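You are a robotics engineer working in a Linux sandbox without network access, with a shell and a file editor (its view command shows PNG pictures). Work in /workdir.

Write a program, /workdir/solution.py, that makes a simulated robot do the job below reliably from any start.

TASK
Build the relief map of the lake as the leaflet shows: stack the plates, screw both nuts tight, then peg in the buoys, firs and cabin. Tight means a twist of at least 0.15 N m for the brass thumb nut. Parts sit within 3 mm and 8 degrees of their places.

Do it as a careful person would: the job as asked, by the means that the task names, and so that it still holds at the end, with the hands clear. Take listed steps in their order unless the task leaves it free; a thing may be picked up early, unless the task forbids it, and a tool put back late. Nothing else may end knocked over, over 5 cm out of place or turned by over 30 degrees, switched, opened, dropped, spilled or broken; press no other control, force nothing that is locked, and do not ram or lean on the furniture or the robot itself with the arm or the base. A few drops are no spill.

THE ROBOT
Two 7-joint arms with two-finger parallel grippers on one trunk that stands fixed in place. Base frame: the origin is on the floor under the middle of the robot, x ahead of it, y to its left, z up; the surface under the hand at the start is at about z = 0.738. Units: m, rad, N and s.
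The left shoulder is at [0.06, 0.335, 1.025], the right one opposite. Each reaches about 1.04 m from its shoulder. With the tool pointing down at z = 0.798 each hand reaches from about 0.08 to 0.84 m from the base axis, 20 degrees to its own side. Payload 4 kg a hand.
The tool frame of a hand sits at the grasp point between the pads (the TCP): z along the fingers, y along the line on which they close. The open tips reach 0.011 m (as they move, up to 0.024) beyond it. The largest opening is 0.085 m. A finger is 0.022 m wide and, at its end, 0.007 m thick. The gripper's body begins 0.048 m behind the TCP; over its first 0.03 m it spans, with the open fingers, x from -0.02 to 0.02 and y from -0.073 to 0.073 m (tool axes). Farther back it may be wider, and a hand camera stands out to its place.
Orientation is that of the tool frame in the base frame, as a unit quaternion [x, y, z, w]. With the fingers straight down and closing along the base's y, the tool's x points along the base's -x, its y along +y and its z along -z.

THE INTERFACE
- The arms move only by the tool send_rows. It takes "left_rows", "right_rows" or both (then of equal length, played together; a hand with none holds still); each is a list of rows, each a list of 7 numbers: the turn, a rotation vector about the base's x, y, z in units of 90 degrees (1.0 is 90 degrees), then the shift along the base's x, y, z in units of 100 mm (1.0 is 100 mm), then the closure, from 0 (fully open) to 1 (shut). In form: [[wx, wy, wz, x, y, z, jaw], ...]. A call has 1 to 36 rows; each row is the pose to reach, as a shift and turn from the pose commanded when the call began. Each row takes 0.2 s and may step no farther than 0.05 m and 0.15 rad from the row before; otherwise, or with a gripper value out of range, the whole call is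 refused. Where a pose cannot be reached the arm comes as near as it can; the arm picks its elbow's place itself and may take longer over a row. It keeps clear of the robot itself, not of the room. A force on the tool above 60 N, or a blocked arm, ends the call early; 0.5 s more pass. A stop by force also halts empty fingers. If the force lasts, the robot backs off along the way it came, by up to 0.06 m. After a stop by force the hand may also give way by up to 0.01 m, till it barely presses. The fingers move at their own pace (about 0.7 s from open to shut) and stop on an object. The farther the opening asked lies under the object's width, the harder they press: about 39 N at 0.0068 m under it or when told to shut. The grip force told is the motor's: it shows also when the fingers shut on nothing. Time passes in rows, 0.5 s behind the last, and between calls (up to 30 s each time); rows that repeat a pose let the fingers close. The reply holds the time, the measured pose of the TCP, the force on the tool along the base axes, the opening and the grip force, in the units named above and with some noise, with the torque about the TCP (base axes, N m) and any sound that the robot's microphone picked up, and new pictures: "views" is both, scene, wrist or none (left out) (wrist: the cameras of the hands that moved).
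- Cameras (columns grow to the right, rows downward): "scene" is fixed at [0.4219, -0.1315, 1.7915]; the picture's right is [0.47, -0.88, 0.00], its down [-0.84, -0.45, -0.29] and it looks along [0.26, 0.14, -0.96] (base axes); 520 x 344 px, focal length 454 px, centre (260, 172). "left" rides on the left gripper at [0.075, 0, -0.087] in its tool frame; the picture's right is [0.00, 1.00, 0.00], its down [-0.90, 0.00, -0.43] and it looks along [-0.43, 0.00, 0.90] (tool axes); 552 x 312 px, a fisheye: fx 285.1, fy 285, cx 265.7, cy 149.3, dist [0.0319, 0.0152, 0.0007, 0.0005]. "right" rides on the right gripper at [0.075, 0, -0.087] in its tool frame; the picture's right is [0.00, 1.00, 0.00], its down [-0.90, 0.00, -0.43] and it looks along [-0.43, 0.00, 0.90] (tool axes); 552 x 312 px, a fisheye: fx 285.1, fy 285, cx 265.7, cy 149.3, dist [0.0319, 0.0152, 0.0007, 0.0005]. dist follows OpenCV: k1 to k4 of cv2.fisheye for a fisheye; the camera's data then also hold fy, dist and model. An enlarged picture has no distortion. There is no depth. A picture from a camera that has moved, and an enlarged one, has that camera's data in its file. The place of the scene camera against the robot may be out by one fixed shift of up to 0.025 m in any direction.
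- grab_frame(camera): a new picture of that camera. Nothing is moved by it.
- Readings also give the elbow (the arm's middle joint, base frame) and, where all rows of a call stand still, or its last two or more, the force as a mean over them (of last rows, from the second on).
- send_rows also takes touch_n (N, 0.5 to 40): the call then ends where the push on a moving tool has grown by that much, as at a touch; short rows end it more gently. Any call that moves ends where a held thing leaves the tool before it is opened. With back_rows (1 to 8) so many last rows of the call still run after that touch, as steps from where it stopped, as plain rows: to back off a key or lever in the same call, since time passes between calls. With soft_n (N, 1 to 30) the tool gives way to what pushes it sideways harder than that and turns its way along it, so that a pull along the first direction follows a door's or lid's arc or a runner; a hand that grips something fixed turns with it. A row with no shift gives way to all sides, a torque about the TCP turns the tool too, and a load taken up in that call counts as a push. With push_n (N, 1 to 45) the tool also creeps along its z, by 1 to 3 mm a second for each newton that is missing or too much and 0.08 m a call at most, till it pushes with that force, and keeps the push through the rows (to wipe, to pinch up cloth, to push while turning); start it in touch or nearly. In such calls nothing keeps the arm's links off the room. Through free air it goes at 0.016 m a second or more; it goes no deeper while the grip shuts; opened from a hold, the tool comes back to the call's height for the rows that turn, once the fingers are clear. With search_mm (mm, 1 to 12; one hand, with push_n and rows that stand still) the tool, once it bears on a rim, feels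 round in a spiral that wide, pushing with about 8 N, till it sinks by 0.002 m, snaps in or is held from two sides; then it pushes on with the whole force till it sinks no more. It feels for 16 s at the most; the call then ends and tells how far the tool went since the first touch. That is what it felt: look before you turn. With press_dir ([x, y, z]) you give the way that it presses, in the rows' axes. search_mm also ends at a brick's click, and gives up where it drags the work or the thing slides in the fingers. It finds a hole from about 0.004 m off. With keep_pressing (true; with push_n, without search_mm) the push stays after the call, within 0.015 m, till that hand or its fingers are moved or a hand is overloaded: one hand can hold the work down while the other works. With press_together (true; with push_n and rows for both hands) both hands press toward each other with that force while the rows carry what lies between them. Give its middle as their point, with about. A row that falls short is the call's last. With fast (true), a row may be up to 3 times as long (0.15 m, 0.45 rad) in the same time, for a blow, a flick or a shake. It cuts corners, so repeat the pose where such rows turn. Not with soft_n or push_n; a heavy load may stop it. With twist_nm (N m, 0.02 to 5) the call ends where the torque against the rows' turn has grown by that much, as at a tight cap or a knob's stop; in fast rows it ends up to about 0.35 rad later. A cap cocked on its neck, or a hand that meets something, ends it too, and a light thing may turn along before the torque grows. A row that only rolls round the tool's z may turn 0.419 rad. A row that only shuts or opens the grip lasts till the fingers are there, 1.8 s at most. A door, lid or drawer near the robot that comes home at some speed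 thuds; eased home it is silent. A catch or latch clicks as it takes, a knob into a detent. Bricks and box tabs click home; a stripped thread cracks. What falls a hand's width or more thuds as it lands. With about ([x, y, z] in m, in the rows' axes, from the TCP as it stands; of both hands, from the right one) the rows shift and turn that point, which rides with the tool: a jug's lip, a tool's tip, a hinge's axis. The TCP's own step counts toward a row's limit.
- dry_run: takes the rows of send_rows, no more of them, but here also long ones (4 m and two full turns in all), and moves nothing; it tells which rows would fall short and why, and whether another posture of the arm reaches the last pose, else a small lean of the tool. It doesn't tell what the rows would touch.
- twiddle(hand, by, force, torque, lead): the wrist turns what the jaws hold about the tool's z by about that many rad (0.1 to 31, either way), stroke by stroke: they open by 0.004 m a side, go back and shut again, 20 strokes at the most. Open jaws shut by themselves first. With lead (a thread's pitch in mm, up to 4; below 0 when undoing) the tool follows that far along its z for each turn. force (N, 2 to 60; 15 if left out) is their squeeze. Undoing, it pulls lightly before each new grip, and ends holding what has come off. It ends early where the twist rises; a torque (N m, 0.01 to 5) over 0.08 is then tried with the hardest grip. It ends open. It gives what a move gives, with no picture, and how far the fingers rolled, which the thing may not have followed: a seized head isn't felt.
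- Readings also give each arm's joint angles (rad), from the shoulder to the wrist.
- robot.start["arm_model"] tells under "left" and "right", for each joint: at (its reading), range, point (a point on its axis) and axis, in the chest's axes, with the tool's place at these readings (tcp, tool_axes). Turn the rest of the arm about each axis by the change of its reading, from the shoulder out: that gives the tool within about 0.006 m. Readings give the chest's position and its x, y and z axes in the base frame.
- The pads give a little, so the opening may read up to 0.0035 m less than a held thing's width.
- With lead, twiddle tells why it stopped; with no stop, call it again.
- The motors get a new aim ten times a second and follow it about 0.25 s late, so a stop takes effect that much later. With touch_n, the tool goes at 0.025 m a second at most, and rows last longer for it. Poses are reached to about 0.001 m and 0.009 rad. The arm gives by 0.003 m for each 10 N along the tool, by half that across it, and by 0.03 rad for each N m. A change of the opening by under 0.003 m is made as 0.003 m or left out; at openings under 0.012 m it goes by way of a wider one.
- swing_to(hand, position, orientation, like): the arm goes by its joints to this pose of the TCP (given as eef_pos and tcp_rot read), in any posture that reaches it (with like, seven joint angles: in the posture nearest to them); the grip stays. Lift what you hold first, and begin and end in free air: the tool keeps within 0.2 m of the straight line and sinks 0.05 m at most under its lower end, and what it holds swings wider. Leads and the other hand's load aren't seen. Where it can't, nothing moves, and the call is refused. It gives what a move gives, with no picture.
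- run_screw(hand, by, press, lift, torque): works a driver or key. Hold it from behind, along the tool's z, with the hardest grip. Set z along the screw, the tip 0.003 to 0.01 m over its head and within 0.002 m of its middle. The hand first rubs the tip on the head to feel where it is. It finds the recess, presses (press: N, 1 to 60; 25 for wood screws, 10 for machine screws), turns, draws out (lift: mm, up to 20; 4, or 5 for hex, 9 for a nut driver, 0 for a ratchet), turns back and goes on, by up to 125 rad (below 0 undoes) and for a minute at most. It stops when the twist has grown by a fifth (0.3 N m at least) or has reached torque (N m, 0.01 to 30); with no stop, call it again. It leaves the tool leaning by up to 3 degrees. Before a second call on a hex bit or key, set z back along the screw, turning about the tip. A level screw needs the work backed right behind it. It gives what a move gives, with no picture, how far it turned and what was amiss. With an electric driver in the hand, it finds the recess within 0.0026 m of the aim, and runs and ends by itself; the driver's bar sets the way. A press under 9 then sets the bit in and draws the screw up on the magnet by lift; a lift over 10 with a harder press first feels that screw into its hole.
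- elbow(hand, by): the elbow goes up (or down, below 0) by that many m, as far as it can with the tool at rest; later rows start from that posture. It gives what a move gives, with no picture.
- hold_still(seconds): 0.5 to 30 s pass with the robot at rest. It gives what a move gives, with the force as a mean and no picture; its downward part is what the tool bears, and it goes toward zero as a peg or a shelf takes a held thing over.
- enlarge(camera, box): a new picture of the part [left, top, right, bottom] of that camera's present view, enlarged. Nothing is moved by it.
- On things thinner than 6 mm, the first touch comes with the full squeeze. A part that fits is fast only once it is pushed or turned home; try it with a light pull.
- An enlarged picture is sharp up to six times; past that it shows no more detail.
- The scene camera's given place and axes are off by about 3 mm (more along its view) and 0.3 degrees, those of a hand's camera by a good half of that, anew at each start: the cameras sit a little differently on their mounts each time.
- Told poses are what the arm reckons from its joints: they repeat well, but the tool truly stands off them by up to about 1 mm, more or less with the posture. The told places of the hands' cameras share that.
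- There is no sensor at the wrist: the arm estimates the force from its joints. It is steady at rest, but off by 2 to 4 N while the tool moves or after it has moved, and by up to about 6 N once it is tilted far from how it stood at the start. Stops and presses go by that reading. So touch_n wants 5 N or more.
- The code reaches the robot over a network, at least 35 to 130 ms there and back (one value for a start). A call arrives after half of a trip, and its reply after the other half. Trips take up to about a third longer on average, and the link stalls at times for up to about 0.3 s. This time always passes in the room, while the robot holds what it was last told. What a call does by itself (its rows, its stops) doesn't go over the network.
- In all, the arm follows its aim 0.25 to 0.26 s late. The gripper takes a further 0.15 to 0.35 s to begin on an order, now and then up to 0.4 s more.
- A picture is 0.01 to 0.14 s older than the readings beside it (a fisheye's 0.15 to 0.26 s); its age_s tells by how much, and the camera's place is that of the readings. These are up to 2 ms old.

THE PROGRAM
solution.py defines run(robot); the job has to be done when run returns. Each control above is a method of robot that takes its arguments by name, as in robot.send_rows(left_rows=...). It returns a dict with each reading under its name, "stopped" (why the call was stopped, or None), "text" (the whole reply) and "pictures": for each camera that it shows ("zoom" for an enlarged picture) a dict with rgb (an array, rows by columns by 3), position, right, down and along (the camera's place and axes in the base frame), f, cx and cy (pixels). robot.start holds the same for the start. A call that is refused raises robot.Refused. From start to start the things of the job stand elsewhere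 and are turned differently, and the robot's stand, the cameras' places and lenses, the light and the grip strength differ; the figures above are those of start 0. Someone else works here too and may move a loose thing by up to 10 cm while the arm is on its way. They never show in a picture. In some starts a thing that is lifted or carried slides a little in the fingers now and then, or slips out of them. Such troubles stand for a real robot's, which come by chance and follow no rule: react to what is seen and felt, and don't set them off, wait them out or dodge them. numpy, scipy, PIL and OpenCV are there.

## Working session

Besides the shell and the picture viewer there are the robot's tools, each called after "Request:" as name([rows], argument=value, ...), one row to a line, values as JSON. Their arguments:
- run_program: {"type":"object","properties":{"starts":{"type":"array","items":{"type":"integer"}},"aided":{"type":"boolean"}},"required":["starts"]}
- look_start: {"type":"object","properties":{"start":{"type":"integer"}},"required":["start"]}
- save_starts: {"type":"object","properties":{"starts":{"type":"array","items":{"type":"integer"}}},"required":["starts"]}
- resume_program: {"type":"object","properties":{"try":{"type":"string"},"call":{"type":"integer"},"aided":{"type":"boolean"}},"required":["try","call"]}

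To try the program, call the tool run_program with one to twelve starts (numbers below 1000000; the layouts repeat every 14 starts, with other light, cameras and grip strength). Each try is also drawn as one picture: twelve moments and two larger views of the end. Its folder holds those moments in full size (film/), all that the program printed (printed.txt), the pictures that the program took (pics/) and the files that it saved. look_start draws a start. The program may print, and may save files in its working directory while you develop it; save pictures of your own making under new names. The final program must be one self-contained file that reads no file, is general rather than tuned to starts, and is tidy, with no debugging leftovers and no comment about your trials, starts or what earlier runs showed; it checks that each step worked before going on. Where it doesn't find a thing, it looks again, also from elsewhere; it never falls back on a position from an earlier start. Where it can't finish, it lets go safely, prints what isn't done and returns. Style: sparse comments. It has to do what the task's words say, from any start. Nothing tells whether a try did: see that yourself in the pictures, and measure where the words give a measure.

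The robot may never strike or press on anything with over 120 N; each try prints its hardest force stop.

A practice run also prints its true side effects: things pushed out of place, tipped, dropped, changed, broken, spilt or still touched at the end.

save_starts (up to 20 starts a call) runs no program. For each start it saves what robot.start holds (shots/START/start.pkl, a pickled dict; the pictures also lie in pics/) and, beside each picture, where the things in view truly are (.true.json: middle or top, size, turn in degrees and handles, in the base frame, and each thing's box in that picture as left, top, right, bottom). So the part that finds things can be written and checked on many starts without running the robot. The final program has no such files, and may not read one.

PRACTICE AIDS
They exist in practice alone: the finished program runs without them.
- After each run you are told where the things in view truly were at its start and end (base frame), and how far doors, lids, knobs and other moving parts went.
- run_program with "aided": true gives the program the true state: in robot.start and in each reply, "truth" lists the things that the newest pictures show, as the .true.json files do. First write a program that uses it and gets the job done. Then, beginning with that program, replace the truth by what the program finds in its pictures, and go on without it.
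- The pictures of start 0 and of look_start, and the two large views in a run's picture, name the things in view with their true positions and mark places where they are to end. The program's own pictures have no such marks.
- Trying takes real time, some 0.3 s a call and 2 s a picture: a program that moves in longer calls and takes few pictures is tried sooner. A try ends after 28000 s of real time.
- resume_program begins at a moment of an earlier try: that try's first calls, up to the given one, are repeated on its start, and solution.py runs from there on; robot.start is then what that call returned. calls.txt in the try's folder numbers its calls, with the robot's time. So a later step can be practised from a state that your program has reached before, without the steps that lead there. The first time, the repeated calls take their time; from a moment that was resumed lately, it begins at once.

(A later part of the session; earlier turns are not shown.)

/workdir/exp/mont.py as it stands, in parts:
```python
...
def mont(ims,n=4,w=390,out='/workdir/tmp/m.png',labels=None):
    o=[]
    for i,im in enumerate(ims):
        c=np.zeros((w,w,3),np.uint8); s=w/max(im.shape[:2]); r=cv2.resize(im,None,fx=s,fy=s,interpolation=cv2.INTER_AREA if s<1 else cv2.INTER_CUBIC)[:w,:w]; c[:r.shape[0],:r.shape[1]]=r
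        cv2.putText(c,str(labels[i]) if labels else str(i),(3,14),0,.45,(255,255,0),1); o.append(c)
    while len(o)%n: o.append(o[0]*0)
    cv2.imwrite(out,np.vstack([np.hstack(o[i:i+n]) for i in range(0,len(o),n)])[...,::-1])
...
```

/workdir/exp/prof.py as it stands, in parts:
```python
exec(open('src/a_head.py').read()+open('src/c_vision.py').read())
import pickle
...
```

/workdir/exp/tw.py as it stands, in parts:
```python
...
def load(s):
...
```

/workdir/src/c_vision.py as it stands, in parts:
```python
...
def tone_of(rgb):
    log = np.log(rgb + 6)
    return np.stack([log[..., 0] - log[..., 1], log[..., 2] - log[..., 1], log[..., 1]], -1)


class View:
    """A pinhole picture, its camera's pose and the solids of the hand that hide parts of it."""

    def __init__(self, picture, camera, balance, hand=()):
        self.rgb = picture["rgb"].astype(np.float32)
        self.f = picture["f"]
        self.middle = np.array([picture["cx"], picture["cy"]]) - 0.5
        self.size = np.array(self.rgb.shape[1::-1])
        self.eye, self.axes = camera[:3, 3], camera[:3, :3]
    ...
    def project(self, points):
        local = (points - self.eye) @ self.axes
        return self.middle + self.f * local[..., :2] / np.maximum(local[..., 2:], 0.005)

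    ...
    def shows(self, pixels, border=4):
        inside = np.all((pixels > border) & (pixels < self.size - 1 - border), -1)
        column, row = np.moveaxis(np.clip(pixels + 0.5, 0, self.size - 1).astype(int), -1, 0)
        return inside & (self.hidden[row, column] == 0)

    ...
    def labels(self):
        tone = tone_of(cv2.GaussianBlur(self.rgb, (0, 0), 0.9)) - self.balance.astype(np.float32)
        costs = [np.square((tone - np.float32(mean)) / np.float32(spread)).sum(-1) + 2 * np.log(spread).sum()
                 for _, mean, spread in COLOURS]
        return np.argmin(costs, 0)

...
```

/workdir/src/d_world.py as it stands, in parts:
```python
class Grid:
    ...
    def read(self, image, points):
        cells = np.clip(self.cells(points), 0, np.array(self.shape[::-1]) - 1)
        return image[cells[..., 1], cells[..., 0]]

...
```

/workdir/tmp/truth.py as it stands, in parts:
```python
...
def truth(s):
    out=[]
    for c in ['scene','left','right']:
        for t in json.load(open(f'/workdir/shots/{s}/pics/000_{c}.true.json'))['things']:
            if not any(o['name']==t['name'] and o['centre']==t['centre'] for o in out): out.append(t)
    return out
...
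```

```bash
cd /workdir && cat exp/lib0.py exp/e3.py exp/tw.py exp/dbg.py exp/mont.py tmp/truth.py
```

```text
import numpy as np, cv2, pickle, time
from scipy.spatial.transform import Rotation as Rot
Z=np.array([0,0,1.])
def rv(v): return cv2.Rodrigues(np.asarray(v,float))[0]
def logr(R): return Rot.from_matrix(R).as_rotvec()
def tool(az,lean=0.):
    # camera on side az; lean>0 raises the camera
    return rv([0,0,az])@rv([0,-lean,0])@np.diag([1.,-1,-1])
class Bot:
    def __init__(s,robot):
        s.r=robot; s.last=dict(robot.start); s.model=robot.start.get('arm_model'); s.jaw={'left':0.,'right':0.}; s.log=[]
    def call(s,name,**k):
        r=getattr(s.r,name)(**k)
        s.last.update({a:b for a,b in r.items() if a!='pictures'})
        return r
    def pose(s,h): return np.array(s.last[h+'_eef_pos']),Rot.from_quat(s.last[h+'_tcp_rot']).as_matrix()
    def q(s,h): return np.array(s.last[h+'_joint angles'])
    def fk(s,h,q):
        m=s.model[h]; R=np.eye(3); t=np.array(s.last['chest position']); J=[]
        for i in range(7):
            a=np.array(m['axis'][i]); p=np.array(m['point'][i])
            J.append((R@a,R@p+t))
            Ri=rv(a*(q[i]-m['at'][i])); t=t+R@(p-Ri@p); R=R@Ri
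        p=R@m['tcp']+t
        return p,R@np.array(m['tool_axes']).T,np.array([np.r_[np.cross(a,p-o),a] for a,o in J]).T
    def ik(s,h,p,R):
        sg=1 if h=='left' else -1
        w=p-0.31*R[:,2]; az=np.arctan2(w[1]-sg*0.335,w[0]-0.06)
        best=None
        for q7 in (0,-2,2):
            q=np.array([-sg*az,0.7,0,1.2,0,1.2,q7])
            for i in range(80):
                a,B,J=s.fk(h,q); e=np.r_[p-a,logr(R@B.T)]; J[:,2]=0
                d=J.T@np.linalg.solve(J@J.T+1e-4*np.eye(6),e); q=q+d*min(1,.3/max(abs(d).max(),1e-9))
                rg=np.array(s.model[h]['range']); q=np.clip(q,rg[:,0],rg[:,1])
            if best is None or np.linalg.norm(e)<best[0]-1e-4: best=(np.linalg.norm(e),q)
        return best[1]
    def swing(s,h,p,R):
        q=s.ik(h,np.array(p),R)
        r=s.call('swing_to',hand=h,position=list(map(float,p)),orientation=Rot.from_matrix(R).as_quat().tolist(),like=q.tolist())
        return r
    def rel(s,h,dp=(0,0,0),dw=(0,0,0),jaw=None,step=0.04,astep=0.14,hold=0,**k):
        dp=np.array(dp,float); dw=np.array(dw,float)
        if jaw is not None: s.jaw[h]=jaw
        n=int(min(36-hold,max(1,np.ceil(np.linalg.norm(dp)/step),np.ceil(np.linalg.norm(dw)/astep))))
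        rows=[[*(dw*f/(np.pi/2)),*(dp*f*10),s.jaw[h]] for f in list(np.arange(1,n+1)/n)+[1]*hold]
        return s.call('send_rows',**{h+'_rows':[list(map(float,r)) for r in rows]},**k)
    def move(s,h,p,R=None,**k):
        a,B=s.pose(h)
        return s.rel(h,np.array(p)-a,logr(R@B.T) if R is not None else (0,0,0),**k)
    def cam(s,h):
        p,R=s.pose(h)
        return p+R@[0.075,0,-0.087],R@np.array([[0,1,0],[-0.9035,0,-0.4287],[-0.4287,0,0.9035]]).T
    def zoom(s,h,pt,rad,tag=''):
        if h=='scene':
            S=s.r.start['pictures']['scene']; d=np.array(pt)-S['position']; z=d@S['along']
            u,v=S['cx']+S['f']*(d@S['right'])/z,S['cy']+S['f']*(d@S['down'])/z; w=S['f']*rad/z
        else:
            c,C=s.cam(h); d=(np.array(pt)-c)@C; th=np.arctan2(np.hypot(d[0],d[1]),d[2]); r=285*th*(1+.0319*th**2+.0152*th**4)/np.hypot(d[0],d[1])
            u,v=265.7+r*d[0],149.3+r*d[1]; w=285*rad/np.linalg.norm(d)
        box=[float(x) for x in (u-w,v-w,u+w,v+w)]
        try: r=s.call('enlarge',camera=h,box=box)
        except s.r.Refused as e:
            print('refused',tag,box,e); return None
        P=r['pictures']['zoom']; P['tag']=tag; P['cam']=h; P['box']=box; P['last']={k:v for k,v in s.last.items() if k not in('pictures','text','arm_model')}; P['truth']=r.get('truth')
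        s.log.append(P); return P
    def view(s,h,pt,az,elev,dist):
        # put the camera at azimuth az, elevation elev from pt, looking at it
        R=tool(az,elev-np.radians(64.6))
        c=np.array(pt)+dist*np.array([np.cos(az)*np.cos(elev),np.sin(az)*np.cos(elev),np.sin(elev)])
        return s.move(h,c-R@[0.075,0,-0.087],R,hold=2)
    def st(s,h,tag=''):
        L=s.last; print(tag,'t',L['time'],L[h+'_eef_pos'],L[h+'_tcp_rot'],'F',L[h+'_wrist_force'],'T',L[h+'_ft_torque'],'w',L[h+'_gripper_width'],L[h+'_grasp_force'],L['stopped'])
    def save(s): pickle.dump(s.log,open('log.pkl','wb'))
D=np.radians
def zoomn(b,h,x0,x1,yc,tag):
    def dist(x,y):
        r=np.hypot(x,y); th=np.arctan(r); k=285*th*(1+.0319*th**2+.0152*th**4)/r
        return 265.7+k*x,149.3+k*y
    (u0,v0),(u1,v1)=dist(x0,yc),dist(x1,yc); v=np.clip((v0+v1)/2,5,307)
    box=[float(x) for x in (max(u0,0),v-4,min(u1,552),v+4)]
    r=b.call('enlarge',camera=h,box=box)
    P=r['pictures']['zoom']; P['tag']=tag; P['cam']=h; P['box']=box; P['last']={k:v for k,v in b.last.items() if k not in('pictures','text','arm_model')}; P['truth']=r.get('truth')
    b.log.append(P)
def run(robot):
    b=Bot(robot); t0=time.time()
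    try:
        for h,sg in (('left',1),('right',-1)):
            b.swing(h,[0.40,sg*0.33,1.07],tool(0,D(10)))
        for h,sg in (('left',1),('right',-1)):
            for x in (0.40,0.70):
                b.move(h,[x,sg*0.31+0.02,1.07],tool(0,D(10)),hold=1)
                zoomn(b,h,-0.8,0.06,-0.3,'survey'); zoomn(b,h,-0.06,0.8,-0.3,'survey')
            b.move(h,[0.36,sg*0.3,0.86],tool(0,D(10)),hold=1)
            zoomn(b,h,-0.65,0.65,0.3,'open')
            zoomn(b,h,-0.6,-0.2,0.25,'openl'); zoomn(b,h,0.2,0.6,0.25,'openr')
            b.rel(h,jaw=0.82,hold=3); zoomn(b,h,-0.25,0.25,0.25,'near')
            b.rel(h,jaw=0.4,hold=3); zoomn(b,h,-0.45,0.45,0.25,'mid')
        if abs(robot.start['left_eef_pos'][0]-0.4429)<.002:
            h='right'
            b.move(h,[0.45,-0.12,0.95],tool(0))
            pt=np.array([0.45,-0.12,1.1])
            b.move('left',[0.45,0.3,1.1],tool(D(90)))
            b.view('left',pt,D(90),D(0),0.4)
            zoomn(b,'left',-.6,.6,0.1,'hand');zoomn(b,'left',-.3,.3,-0.15,'hand')
            b.move(h,[0.45,-0.12,0.95],tool(D(90)),hold=2); zoomn(b,'left',-.6,.6,0.1,'hand');zoomn(b,'left',-.3,.3,-0.15,'hand')
        print(time.time()-t0)
    finally: b.save()
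import pickle,time,sys
for n in('a_head','b_kit','c_vision','d_world'): exec(compile(open(f'src/{n}.py').read(),f'src/{n}.py','exec'))
exec(open('exp/dbg.py').read())
sys.path.insert(0,'tmp')
from truth import truth
from mont import mont
np.set_printoptions(suppress=True,linewidth=200)
def load(s):
    L=pickle.load(open(f'runs/006_start{s}/log.pkl','rb')); V=[]
    for h in('left','right'):
        Ps={P['tag']:P for P in L if P['cam']==h}; P=Ps['open']
        bal=tone_of(np.median(P['rgb'][230:330,170:380].reshape(-1,3),0))-TABLE_TONE; w=FULL_OPENING
        sh=Shape([(p,DARK+('patch',)) for p in pads(w)]); M=CAMERA
        for r in (5,1.5): M=inverse(fit(sh,pose(),[View(P,M,bal,[box(*b)*MM for b in finger_boxes(w)[2:]+BODY_BOXES[:1]])],r*MM,[3*MM]*3+[.05*DEG]*3)[0])@M
        for P in L:
            if P['cam']==h and P['tag']=='survey':
                l=P['last']; T=pose(l[h+'_eef_pos'],np.c_[P['right'],P['down'],P['along']]@CAMERA[:3,:3].T); C=pose(apply(T,M[:3,3]),np.c_[P['right'],P['down'],P['along']])
                V.append(View(P,C,bal,[apply(T,box(*b)*MM) for b in finger_boxes(w)]))
    return V
for s in eval(sys.argv[1]):
    V=load(s); W=World(.738); t0=time.time(); lost=W.update(V); out=[]
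    for t in truth(s):
        k=t['name'].replace('little ','').replace('brass thumb ','').split()[0]; c=np.array(t['centre'])
        if 'plate' in t['name']:
            if k in W.boards: out.append(f"{k} {np.linalg.norm(apply(W.boards[k],[0,0,.004])-c)/MM:.1f}/{wrap(yaw_of(W.boards[k])-t['yaw']*DEG)/DEG:.0f}")
        elif k!='peg':
            H={'fir':38.5,'cabin':27,'nut':14}.get(k,34.5)*MM/2
            ps=[p for p in W.loose if p.kind==k]
            if ps: p=min(ps,key=lambda p:np.linalg.norm(p.centre-c)); out.append(f"{k} {np.linalg.norm(apply(p.pose,[0,0,H])-c)/MM:.1f} s{p.score:.2f}"+(f" TILT {tilt_of(p.pose)/DEG:.0f}/{t['tilt']}" if t['tilt'] or not p.upright else ''))
    print(s,lost,f'{time.time()-t0:.0f}s',round(W.table,4),'; '.join(out),[(n,W.boards[n][:3,3].round(3).tolist(),round(yaw_of(W.boards[n])/DEG)) for n in('base','rack','leaflet') if n in W.boards])
mont([overlay(v,[(SHAPES[n],T) for n,T in W.boards.items()]+[(SHAPES[p.kind],p.pose) for p in W.loose]) for v in V],4,390)
def overlay(view,items,gamma=.7):
    im=(255*(view.rgb/255)**gamma).astype('u1'); im=cv2.resize(im,None,fx=2,fy=2,interpolation=cv2.INTER_CUBIC)
    for sh,T in items:
        for p,px,n,c in outlines(sh,T,view):
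            for u,v in px: cv2.circle(im,(int((u*2+.5)*8),int((v*2+.5)*8)),12,(0,255,255),-1,cv2.LINE_AA,3)
    return im
import pickle,sys,cv2,numpy as np
def mont(ims,n=4,w=390,out='/workdir/tmp/m.png',labels=None):
    o=[]
    for i,im in enumerate(ims):
        c=np.zeros((w,w,3),np.uint8); s=w/max(im.shape[:2]); r=cv2.resize(im,None,fx=s,fy=s,interpolation=cv2.INTER_AREA if s<1 else cv2.INTER_CUBIC)[:w,:w]; c[:r.shape[0],:r.shape[1]]=r
        cv2.putText(c,str(labels[i]) if labels else str(i),(3,14),0,.45,(255,255,0),1); o.append(c)
    while len(o)%n: o.append(o[0]*0)
    cv2.imwrite(out,np.vstack([np.hstack(o[i:i+n]) for i in range(0,len(o),n)])[...,::-1])
if __name__=='__main__':
    L=pickle.load(open(sys.argv[1]+'/log.pkl','rb'))
    idx=eval(sys.argv[2]) if len(sys.argv)>2 else range(len(L))
    mont([L[i]['rgb'] for i in idx],int(sys.argv[3]) if len(sys.argv)>3 else 4,int(sys.argv[4]) if len(sys.argv)>4 else 390,labels=[f"{i} {L[i]['tag']}" for i in idx])
import json,numpy as np
def truth(s):
    out=[]
    for c in ['scene','left','right']:
        for t in json.load(open(f'/workdir/shots/{s}/pics/000_{c}.true.json'))['things']:
            if not any(o['name']==t['name'] and o['centre']==t['centre'] for o in out): out.append(t)
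    return out
if __name__=='__main__':
  for s in range(14):
    T=truth(s)
    print('---',s,len(T))
    print('; '.join(f"{t['name'].replace(' contour plate','P').replace(' buoy peg','').replace('little ','').replace('brass thumb ','')} {t['centre'][0]:.3f},{t['centre'][1]:.3f},{t['foot_top_z'][0]:.3f}"+(f" y{t['yaw']:.0f}" if 'plate' in t['name'] or 'cabin' in t['name'] else '')+(f" TILT{t['tilt']}" if t['tilt'] else '') for t in T))
```

View /workdir/start0/pics/000_scene.png

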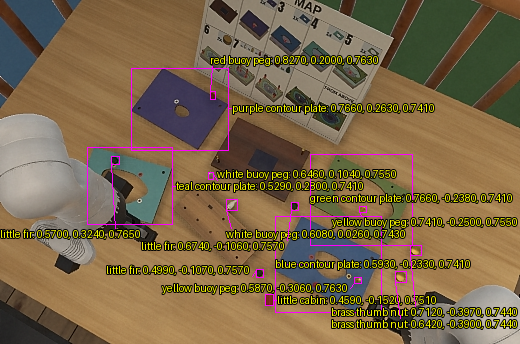

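```bash
cd /workdir && python3 tmp/truth.py && python3 exp/tw.py "[0]"
```

```text
--- 0 16
purpleP 0.766,0.263,0.737 y-93; blueP 0.593,-0.233,0.737 y-89; tealP 0.529,0.280,0.737 y-78; greenP 0.766,-0.238,0.737 y-91; red 0.827,0.200,0.745; red 0.534,-0.228,0.746; yellow 0.741,-0.250,0.737; yellow 0.587,-0.306,0.745; white 0.646,0.104,0.737; white 0.608,0.026,0.737 TILT90; fir 0.570,0.324,0.745; fir 0.499,-0.107,0.737; fir 0.674,-0.106,0.737; cabin 0.459,-0.152,0.737 y30; nut 0.712,-0.397,0.737; nut 0.642,-0.390,0.737
--- 1 16
purpleP 0.773,0.362,0.742 y-94; blueP 0.455,-0.160,0.742 y17; tealP 0.536,0.373,0.742 y-102; greenP 0.766,-0.132,0.742 y-79; red 0.827,0.122,0.742; red 0.537,0.364,0.740 TILT90; yellow 0.631,0.316,0.740 TILT90; yellow 0.831,-0.205,0.750; white 0.573,0.243,0.741 TILT90; white 0.581,0.303,0.750; fir 0.623,0.109,0.742; fir 0.621,-0.097,0.742; fir 0.633,-0.034,0.742; cabin 0.516,-0.143,0.750 y-106; nut 0.674,-0.325,0.742; nut 0.617,-0.295,0.742
--- 2 16
purpleP 0.765,0.380,0.744 y-93; blueP 0.558,-0.143,0.744 y-62; tealP 0.456,0.390,0.744 y-112; greenP 0.762,-0.125,0.744 y-92; red 0.708,0.457,0.752; red 0.616,-0.222,0.752; yellow 0.770,-0.048,0.752; yellow 0.624,0.058,0.744; white 0.668,0.261,0.744; white 0.935,0.406,0.744; fir 0.672,-0.147,0.743 TILT90; fir 0.515,0.033,0.751; fir 0.614,0.387,0.744; cabin 0.709,0.343,0.752 y-6; nut 0.668,-0.303,0.744; nut 0.453,-0.309,0.744
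--- 3 16
purpleP 0.803,0.321,0.738 y-110; blueP 0.529,-0.215,0.738 y-90; tealP 0.612,0.286,0.738 y-93; greenP 0.739,-0.197,0.738 y-96; red 0.460,-0.202,0.746; red 0.628,-0.133,0.738; yellow 0.607,0.267,0.738; yellow 0.747,0.316,0.746; white 0.707,-0.100,0.746; white 0.712,0.273,0.746; fir 0.440,0.207,0.738; fir 0.488,0.091,0.738; fir 0.475,0.138,0.738; cabin 0.445,-0.045,0.738 y41; nut 0.690,-0.385,0.738; nut 0.570,-0.350,0.738
--- 4 16
purpleP 0.734,0.444,0.734 y-84; blueP 0.473,-0.063,0.734 y-126; tealP 0.505,0.508,0.734 y-44; greenP 0.732,-0.077,0.734 y-81; red 0.754,0.373,0.742; red 0.794,0.394,0.742; yellow 0.463,0.453,0.742; yellow 0.485,0.139,0.734; white 0.431,0.079,0.734; white 0.535,0.418,0.742; fir 0.458,-0.103,0.742; fir 0.766,0.074,0.734; fir 0.655,-0.215,0.734; cabin 0.425,0.236,0.734 y149; nut 0.823,-0.227,0.734; nut 0.754,-0.225,0.734
--- 5 16
purpleP 0.750,0.365,0.734 y-93; blueP 0.527,-0.169,0.734 y-63; tealP 0.527,0.376,0.734 y90; greenP 0.723,-0.135,0.734 y-92; red 0.539,0.226,0.734; red 0.648,0.356,0.734; yellow 0.493,-0.139,0.742; yellow 0.795,-0.062,0.742; white 0.834,-0.067,0.734; white 0.727,-0.035,0.742; fir 0.640,0.463,0.734; fir 0.511,-0.218,0.742; fir 0.711,0.372,0.742; cabin 0.720,0.310,0.742 y-123; nut 0.758,-0.300,0.734; nut 0.558,-0.327,0.734
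--- 6 16
purpleP 0.773,0.389,0.746 y-87; blueP 0.565,-0.111,0.746 y-89; tealP 0.556,0.382,0.746 y-87; greenP 0.735,-0.117,0.746 y-87; red 0.601,0.473,0.754; red 0.766,0.257,0.746; yellow 0.393,0.254,0.746; white 0.709,-0.292,0.746; white 0.662,0.418,0.746; fir 0.820,0.033,0.746; fir 0.455,-0.201,0.737 TILT105; fir 0.623,-0.244,0.746; cabin 0.751,0.470,0.754 y166; nut 0.845,-0.176,0.746; nut 0.712,-0.334,0.746; peg board 0.548,0.122,0.746
--- 7 16
purpleP 0.763,0.337,0.741 y-87; blueP 0.569,-0.178,0.741 y-88; tealP 0.597,0.315,0.741 y-86; greenP 0.760,-0.185,0.741 y-87; red 0.607,-0.159,0.749; red 0.597,0.300,0.741; yellow 0.504,0.166,0.741; yellow 0.655,-0.053,0.741; white 0.662,0.084,0.741; white 0.547,-0.119,0.749; fir 0.821,0.278,0.749; fir 0.452,-0.133,0.741; fir 0.419,0.041,0.741; cabin 0.509,0.124,0.741 y-163; nut 0.882,-0.229,0.741; nut 0.620,-0.316,0.741
--- 8 16
purpleP 0.761,0.300,0.743 y-95; blueP 0.558,-0.206,0.743 y81; tealP 0.499,0.336,0.743 y-151; greenP 0.743,-0.207,0.743 y-88; red 0.812,0.284,0.751; red 0.690,0.175,0.743; yellow 0.822,0.227,0.751; yellow 0.584,0.189,0.743; white 0.756,-0.207,0.743; white 0.469,0.195,0.743; fir 0.594,-0.077,0.743; fir 0.598,-0.190,0.751; fir 0.666,0.284,0.743; cabin 0.398,-0.040,0.743 y92; nut 0.612,-0.344,0.743; nut 0.686,-0.404,0.743
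--- 9 16
purpleP 0.750,0.392,0.731 y-88; blueP 0.568,-0.187,0.731 y-103; tealP 0.479,0.311,0.731 y-169; greenP 0.760,-0.122,0.731 y-88; red 0.577,-0.138,0.739; red 0.634,0.049,0.731; yellow 0.445,0.149,0.731; yellow 0.695,0.297,0.739; white 0.609,-0.187,0.739; white 0.519,0.378,0.739; fir 0.538,0.307,0.739; fir 0.498,0.175,0.731; fir 0.753,-0.086,0.731; cabin 0.560,-0.038,0.731 y174; nut 0.814,-0.258,0.731; nut 0.506,-0.348,0.731
--- 10 16
purpleP 0.786,0.292,0.746 y-88; blueP 0.572,-0.250,0.746 y-93; tealP 0.585,0.283,0.746 y-116; greenP 0.787,-0.286,0.746 y-175; red 0.795,0.377,0.754; red 0.851,0.047,0.746; yellow 0.685,0.256,0.746; yellow 0.616,0.259,0.754; white 0.650,-0.057,0.746; white 0.460,0.245,0.746; fir 0.670,0.303,0.754; fir 0.604,-0.345,0.754; fir 0.464,0.101,0.746; cabin 0.661,-0.192,0.745 y170 TILT86; nut 0.689,-0.453,0.746; nut 0.555,-0.396,0.746
--- 11 16
purpleP 0.741,0.312,0.734 y-100; blueP 0.571,-0.248,0.734 y-89; tealP 0.492,0.258,0.734 y-166; greenP 0.732,-0.241,0.734 y-90; red 0.611,-0.122,0.733 TILT90; red 0.503,0.096,0.734; yellow 0.621,-0.103,0.734; yellow 0.605,-0.280,0.742; white 0.478,0.054,0.734; white 0.578,0.314,0.742; fir 0.690,0.275,0.742; fir 0.732,-0.260,0.727 TILT105; fir 0.716,-0.105,0.734; cabin 0.561,0.165,0.734 y-119; nut 0.442,-0.324,0.734; nut 0.743,-0.489,0.734
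--- 12 16
purpleP 0.716,0.424,0.750 y8; blueP 0.382,-0.028,0.750 y-89; tealP 0.465,0.474,0.750 y-77; greenP 0.750,-0.072,0.750 y-73; red 0.470,0.339,0.750; red 0.613,0.292,0.750; yellow 0.639,0.472,0.758; yellow 0.717,-0.170,0.758; white 0.651,0.024,0.750; white 0.690,0.295,0.750; fir 0.505,0.381,0.758; fir 0.748,-0.066,0.750; fir 0.751,-0.105,0.750; cabin 0.714,0.384,0.758 y-39; nut 0.704,-0.304,0.750; nut 0.623,-0.015,0.750
--- 13 16
purpleP 0.767,0.299,0.748 y-85; blueP 0.462,-0.214,0.748 y-52; tealP 0.440,0.287,0.748 y63; greenP 0.786,-0.246,0.748 y-79; red 0.408,0.312,0.756; red 0.601,-0.154,0.748; yellow 0.852,-0.040,0.748; yellow 0.656,0.177,0.748; white 0.632,-0.225,0.748; white 0.698,-0.104,0.748; fir 0.454,0.345,0.756; fir 0.668,-0.168,0.748; fir 0.511,0.277,0.756; cabin 0.382,0.227,0.756 y-133; nut 0.675,-0.453,0.748; nut 0.663,-0.326,0.748
0 ['yellow'] 7s 0.7384 purple 1.4/-0; blue 1.9/-0; teal 1.4/0; green 1.6/0; red 1.0 s0.86; red 1.3 s0.85; yellow 163.6 s0.50; yellow 1.4 s0.50; white 0.6 s0.95; white 1.5 s0.88 TILT 90/90; fir 1.2 s0.82; fir 1.5 s0.71; fir 0.6 s0.72; cabin 3.9 s0.96 TILT 144/0; nut 1.0 s0.90; nut 1.0 s0.89 [('base', [0.741, 0.019, 0.74], -89), ('rack', [0.548, 0.031, 0.738], -104), ('leaflet', [0.87, 0.078, 0.738], -92)]
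```

View /workdir/tmp/m.png

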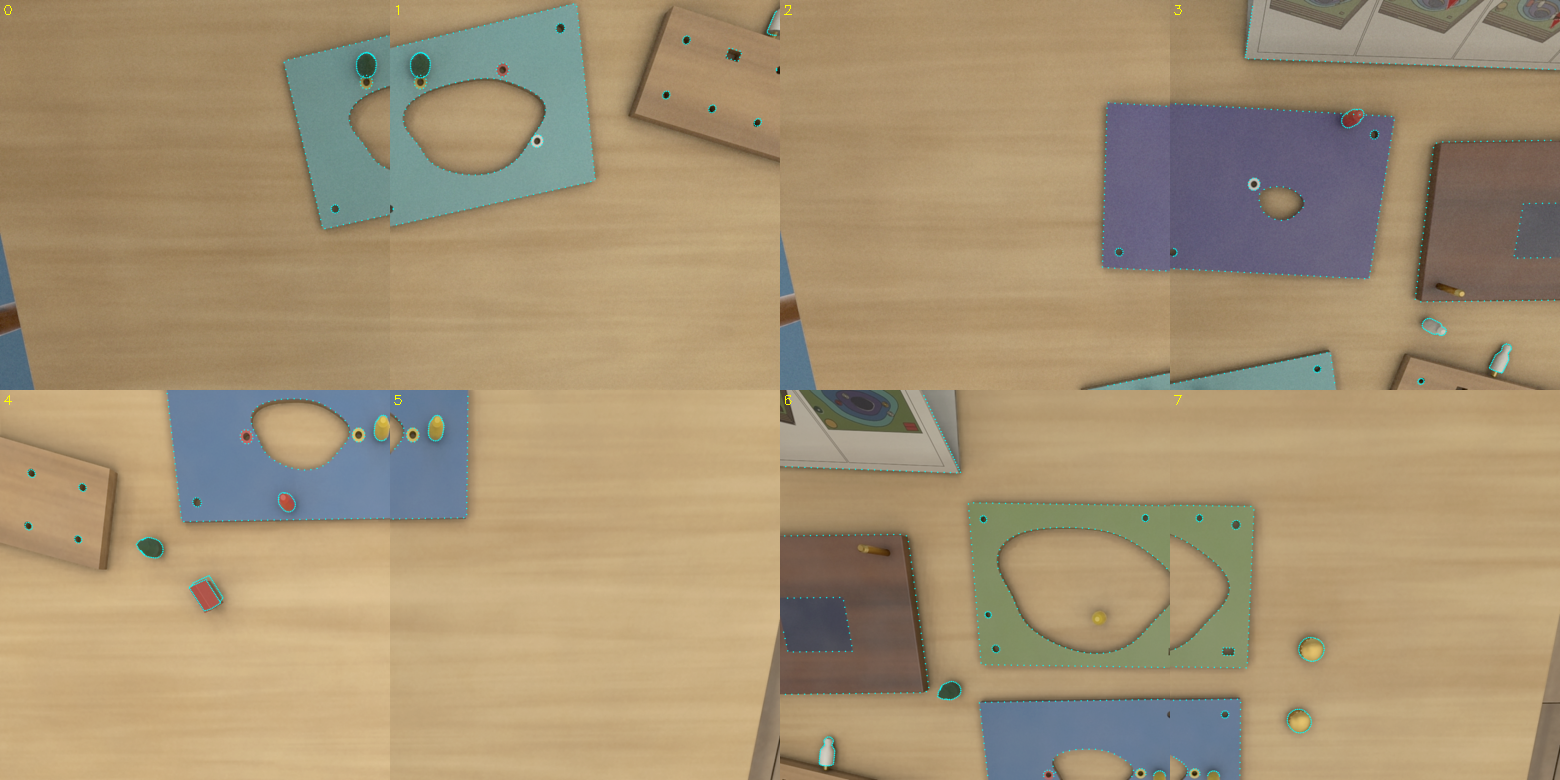

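```bash
cd /workdir && python3 - <<'E'
src=open('exp/tw.py').read()
open('exp/twl.py','w').write(src[:src.index('for s in eval')])
open('exp/tw.py','w').write("exec(open('exp/twl.py').read())\n"+src[src.index('for s in eval'):])
E
cat > exp/lab.py <<'E'
exec(open('exp/twl.py').read())
pal={'wood':(200,170,120),'purple':(120,0,200),'blue':(0,80,255),'teal':(0,220,220),'green':(100,220,60),'fir':(0,90,0),'red':(255,0,0),'white':(255,255,255),'yellow':(255,255,0),'brass':(255,160,0),'knurl':(255,0,255),'walnut':(110,60,40),'brown':(60,30,0),'patch':(0,0,90),'grey':(110,110,110)}
P=np.array([pal[c[0]] for c in COLOURS],'u1')
ims=[];lab=[]
for s in eval(sys.argv[1]):
    V=load(s)
    for t in truth(s):
        k=t['name'].replace('little ','').replace('brass thumb ','').split()[0]; c=np.array(t['centre'])
        if k in sys.argv[2]:
            v=min(V,key=lambda v:np.linalg.norm(v.project(c)-276)); u=np.int32(v.project(c))
            if not v.shows(u,26): continue
            w=np.s_[u[1]-25:u[1]+25,u[0]-25:u[0]+25]
            ims+=[(255*(v.rgb[w]/255)**.7).astype('u1'),P[v.labels[w]]]; lab+=[s,'']
mont(ims,14,110,labels=lab)
E
python3 exp/lab.py "[0,1,2,3,4,5]" "yellow red fir nut"
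```

```text
(no output)
```

View /workdir/tmp/m.png

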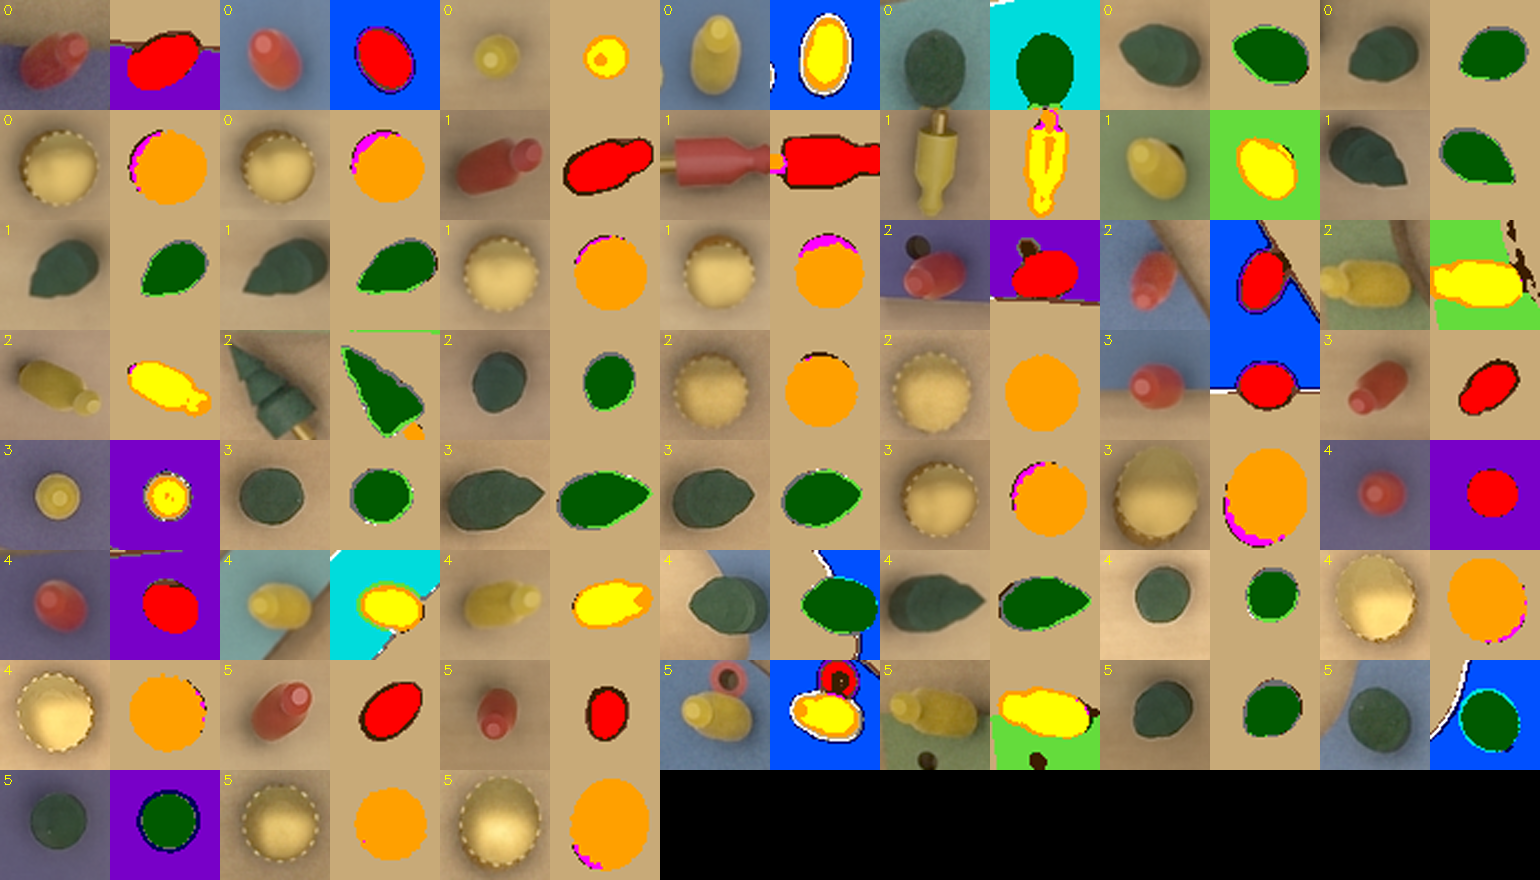

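```bash
cd /workdir && python3 - <<'E'
p='src/c_vision.py'; s=open(p).read()
s=s.replace('''class View:''','''def sharpened(image):
    """Gives each pixel on a blurred edge the value of the nearer side."""
    steepness = np.sqrt(sum(np.square(slope).sum(-1) for slope in np.gradient(image, axis=(0, 1))))
    uphill = np.array(np.gradient(cv2.GaussianBlur(steepness, (0, 0), 1)))
    rows, columns = np.indices(steepness.shape, np.float32) - 2.2 * uphill / (np.linalg.norm(uphill, axis=0) + 0.1)
    return cv2.remap(image, columns, rows, cv2.INTER_LINEAR, borderMode=cv2.BORDER_REPLICATE)


class View:''')
s=s.replace("tone_of(cv2.GaussianBlur(self.rgb, (0, 0), 0.9))","tone_of(sharpened(cv2.GaussianBlur(self.rgb, (0, 0), 0.9)))")
open(p,'w').write(s)
E
python3 exp/lab.py "[0,1,2,3,4,5]" "yellow red fir nut"; cp tmp/m.png tmp/m2.png; python3 exp/tw.py "[0,1,2,3,4,5]" | cut -d';' -f1,5- | sed 's/\[(.*//'
```

```text
0 ['yellow'] 7s 0.7384 purple 1.4/-0; red 1.1 s0.86; red 1.3 s0.86; yellow 163.6 s0.71; yellow 1.4 s0.71; white 0.6 s0.87; white 1.5 s0.80 TILT 90/90; fir 1.2 s0.93; fir 1.5 s0.91; fir 0.6 s0.90; cabin 0.6 s0.93; nut 4.7 s0.84 TILT 90/0; nut 5.1 s0.81 TILT 90/0 
1 ['yellow'] 7s 0.7428 purple 3.4/-0; red 1.4 s0.85; red 1.5 s0.83 TILT 90/90; yellow 558.2 s0.87 TILT 0/90; yellow 0.4 s0.87; white 1.8 s0.89 TILT 90/90; white 1.5 s0.89; fir 2.3 s0.90; fir 2.0 s0.88; fir 2.6 s0.89; cabin 1.7 s0.91; nut 2.1 s0.81; nut 6.0 s0.80 TILT 90/0 
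2 [] 7s 0.7445 purple 0.5/0; red 0.9 s0.90; red 1.9 s0.84; yellow 3.5 s0.88; yellow 0.8 s0.78; white 1.1 s0.87; white 304.7 s0.87; fir 2.6 s0.87 TILT 90/90; fir 18.1 s0.62 TILT 90/0; fir 0.7 s0.91; cabin 0.7 s0.94; nut 4.1 s0.82 TILT 90/0; nut 1.7 s0.88 
3 ['yellow'] 7s 0.7385 purple 0.4/-0; red 7.0 s0.87; red 1.3 s0.84; yellow 1.5 s0.75; yellow 149.0 s0.75; white 1.0 s0.91; white 6.9 s0.93; fir 1.3 s0.90; fir 1.5 s0.91; fir 1.4 s0.91; cabin 1.5 s0.88; nut 4.7 s0.83 TILT 90/0; nut 1.1 s0.89 
4 [] 7s 0.7343 purple 1.4/-0; red 2.0 s0.84; red 1.6 s0.88; yellow 7.9 s0.88; yellow 0.9 s0.74; white 1.4 s0.89; white 1.1 s0.90; fir 8.2 s0.96; fir 1.6 s0.87; fir 1.7 s0.90; cabin 1.2 s0.93; nut 3.6 s0.87; nut 1.6 s0.88 
5 [] 7s 0.7355 purple 3.6/-0; red 2.4 s0.84; red 1.8 s0.84; yellow 0.6 s0.67; yellow 8.0 s0.88; white 2.1 s0.85; white 7.9 s0.95; fir 1.6 s0.90; fir 0.5 s0.92; fir 3.5 s0.91; cabin 3.3 s0.91; nut 2.5 s0.83; nut 1.0 s0.84 
```

View /workdir/tmp/m2.png

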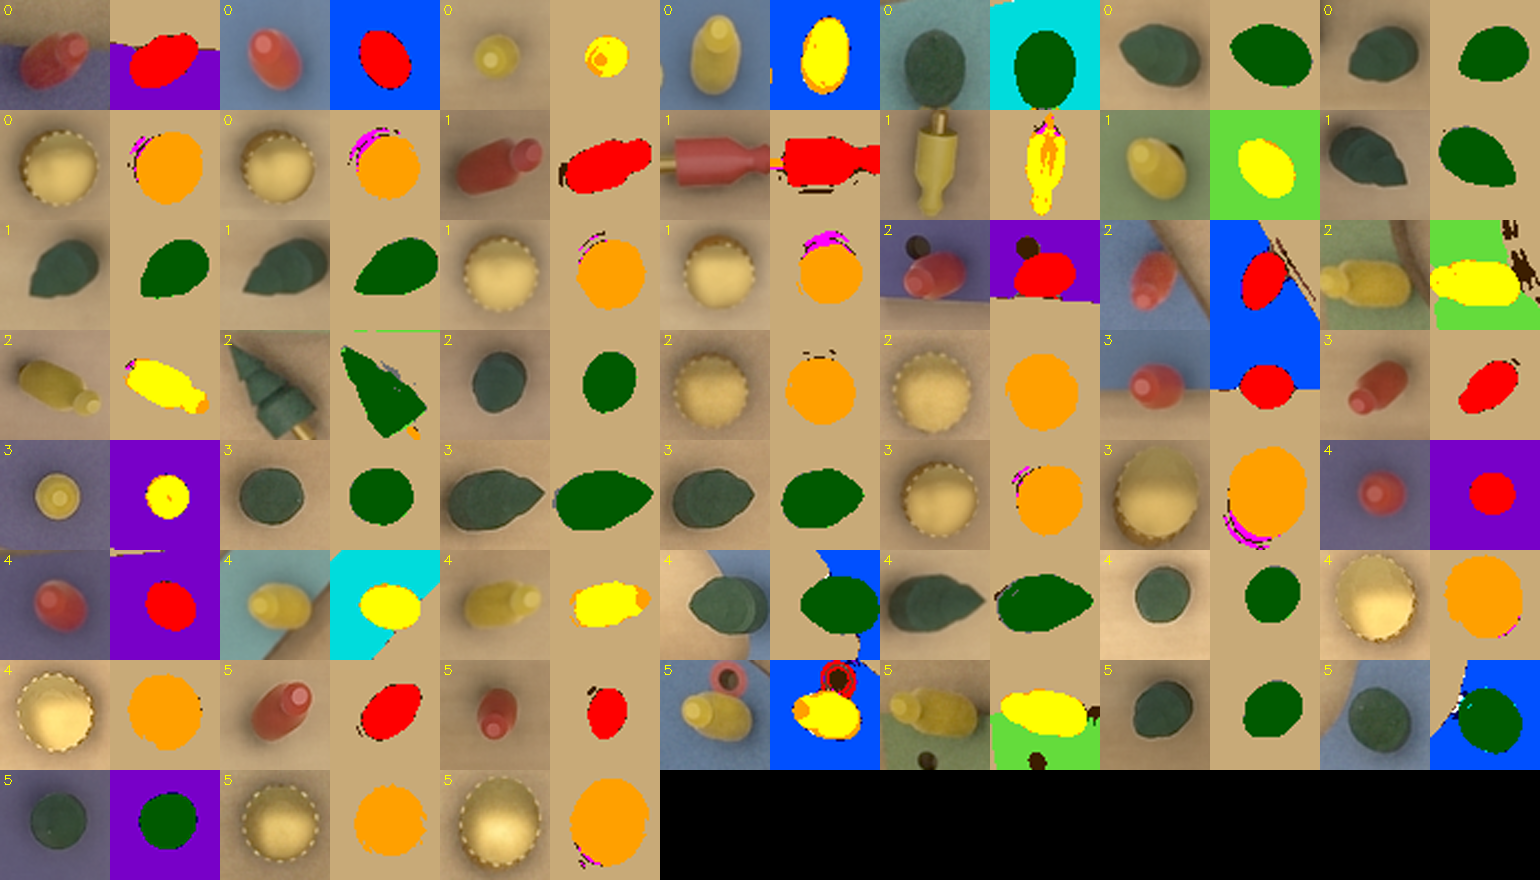

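```bash
cd /workdir && df -h . | tail -1; ls runs/006_start0/pics | tr '\n' ' '; du -sh runs/006_start0/*; head -c 900 runs/006_start0/calls.txt; python3 - <<'E'
import pickle
S=pickle.load(open('/workdir/shots/0/start.pkl','rb'))
print(S['arm_model']['left']['range'],S['arm_model']['right']['range'],list(S))
import scipy,cv2,numpy,sys;print(scipy.__version__,cv2.__version__,numpy.__version__,sys.version)
E
```

```text
/dev/vda        252G  1.8G   80G   3% /
000_left.json 000_left.png 000_right.json 000_right.png 000_scene.json 000_scene.png 006_zoom.json 006_zoom.png 007_zoom.json 007_zoom.png 009_zoom.json 009_zoom.png 010_zoom.json 010_zoom.png 013_zoom.json 013_zoom.png 014_zoom.json 014_zoom.png 015_zoom.json 015_zoom.png 017_zoom.json 017_zoom.png 019_zoom.json 019_zoom.png 022_zoom.json 022_zoom.png 023_zoom.json 023_zoom.png 025_zoom.json 025_zoom.png 026_zoom.json 026_zoom.png 029_zoom.json 029_zoom.png 030_zoom.json 030_zoom.png 031_zoom.json 031_zoom.png 033_zoom.json 033_zoom.png 035_zoom.json 035_zoom.png 041_zoom.json 041_zoom.png 042_zoom.json 042_zoom.png 044_zoom.json 044_zoom.png 045_zoom.json 045_zoom.png 4.0K	runs/006_start0/calls.txt
3.1M	runs/006_start0/film
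1.4M	runs/006_start0/film.png
20M	runs/006_start0/log.pkl
8.8M	runs/006_start0/pics
4.0K	runs/006_start0/printed.txt
8.0K	runs/006_start0/solution.py
1 7.8 s swing_to
2 16.1 s swing_to
3 17.1 s send_rows
4 17.2 s enlarge
5 17.3 s enlarge
6 19.7 s send_rows
7 19.8 s enlarge
8 19.9 s enlarge
9 22.9 s send_rows
10 23.0 s enlarge
11 23.1 s enlarge
12 23.2 s enlarge
13 25.4 s send_rows
14 25.5 s enlarge
15 27.5 s send_rows
16 27.6 s enlarge
17 28.6 s send_rows
18 28.7 s enlarge
19 28.8 s enlarge
20 31.2 s send_rows
21 31.3 s enlarge
22 31.4 s enlarge
23 34.3 s send_rows
24 34.4 s enlarge
25 34.5 s enlarge
26 34.6 s enlarge
27 36.8 s send_rows
28 36.9 s enlarge
29 38.9 s send_rows
30 39.0 s enlarge
31 41.5 s send_rows
32 44.5 s send_rows
33 47.3 s send_rows
34 47.4 s enlarge
35 47.5 s enlarge
36 51.6 s send_rows
37 51.7 s enlarge
38 51.8 s enlarge
[[-3.05433, 3.05433], [-2.19911, 2.19911], [-3.05433, 3.05433], [0.03491, 2.53073], [-3.05433, 3.05433], [-2.04204, 2.04204], [-3.05433, 3.05433]] [[-3.05433, 3.05433], [-2.19911, 2.19911], [-3.05433, 3.05433], [0.03491, 2.53073], [-3.05433, 3.05433], [-2.04204, 2.04204], [-3.05433, 3.05433]] ['stopped', 'text', 'time', 'left_eef_pos', 'left_tcp_rot', 'left_wrist_force', 'left_ft_torque', 'left_gripper_width', 'left_grasp_force', 'left_joint angles', 'left_elbow', 'right_eef_pos', 'right_tcp_rot', 'right_wrist_force', 'right_ft_torque', 'right_gripper_width', 'right_grasp_force', 'right_joint angles', 'right_elbow', 'chest position', 'chest axes', 'pictures', 'arm_model']
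1.16.1 4.12.0 2.3.5 3.13.15 (main, Aug  5 2026, 12:25:43) [GCC 15.3.0]
```

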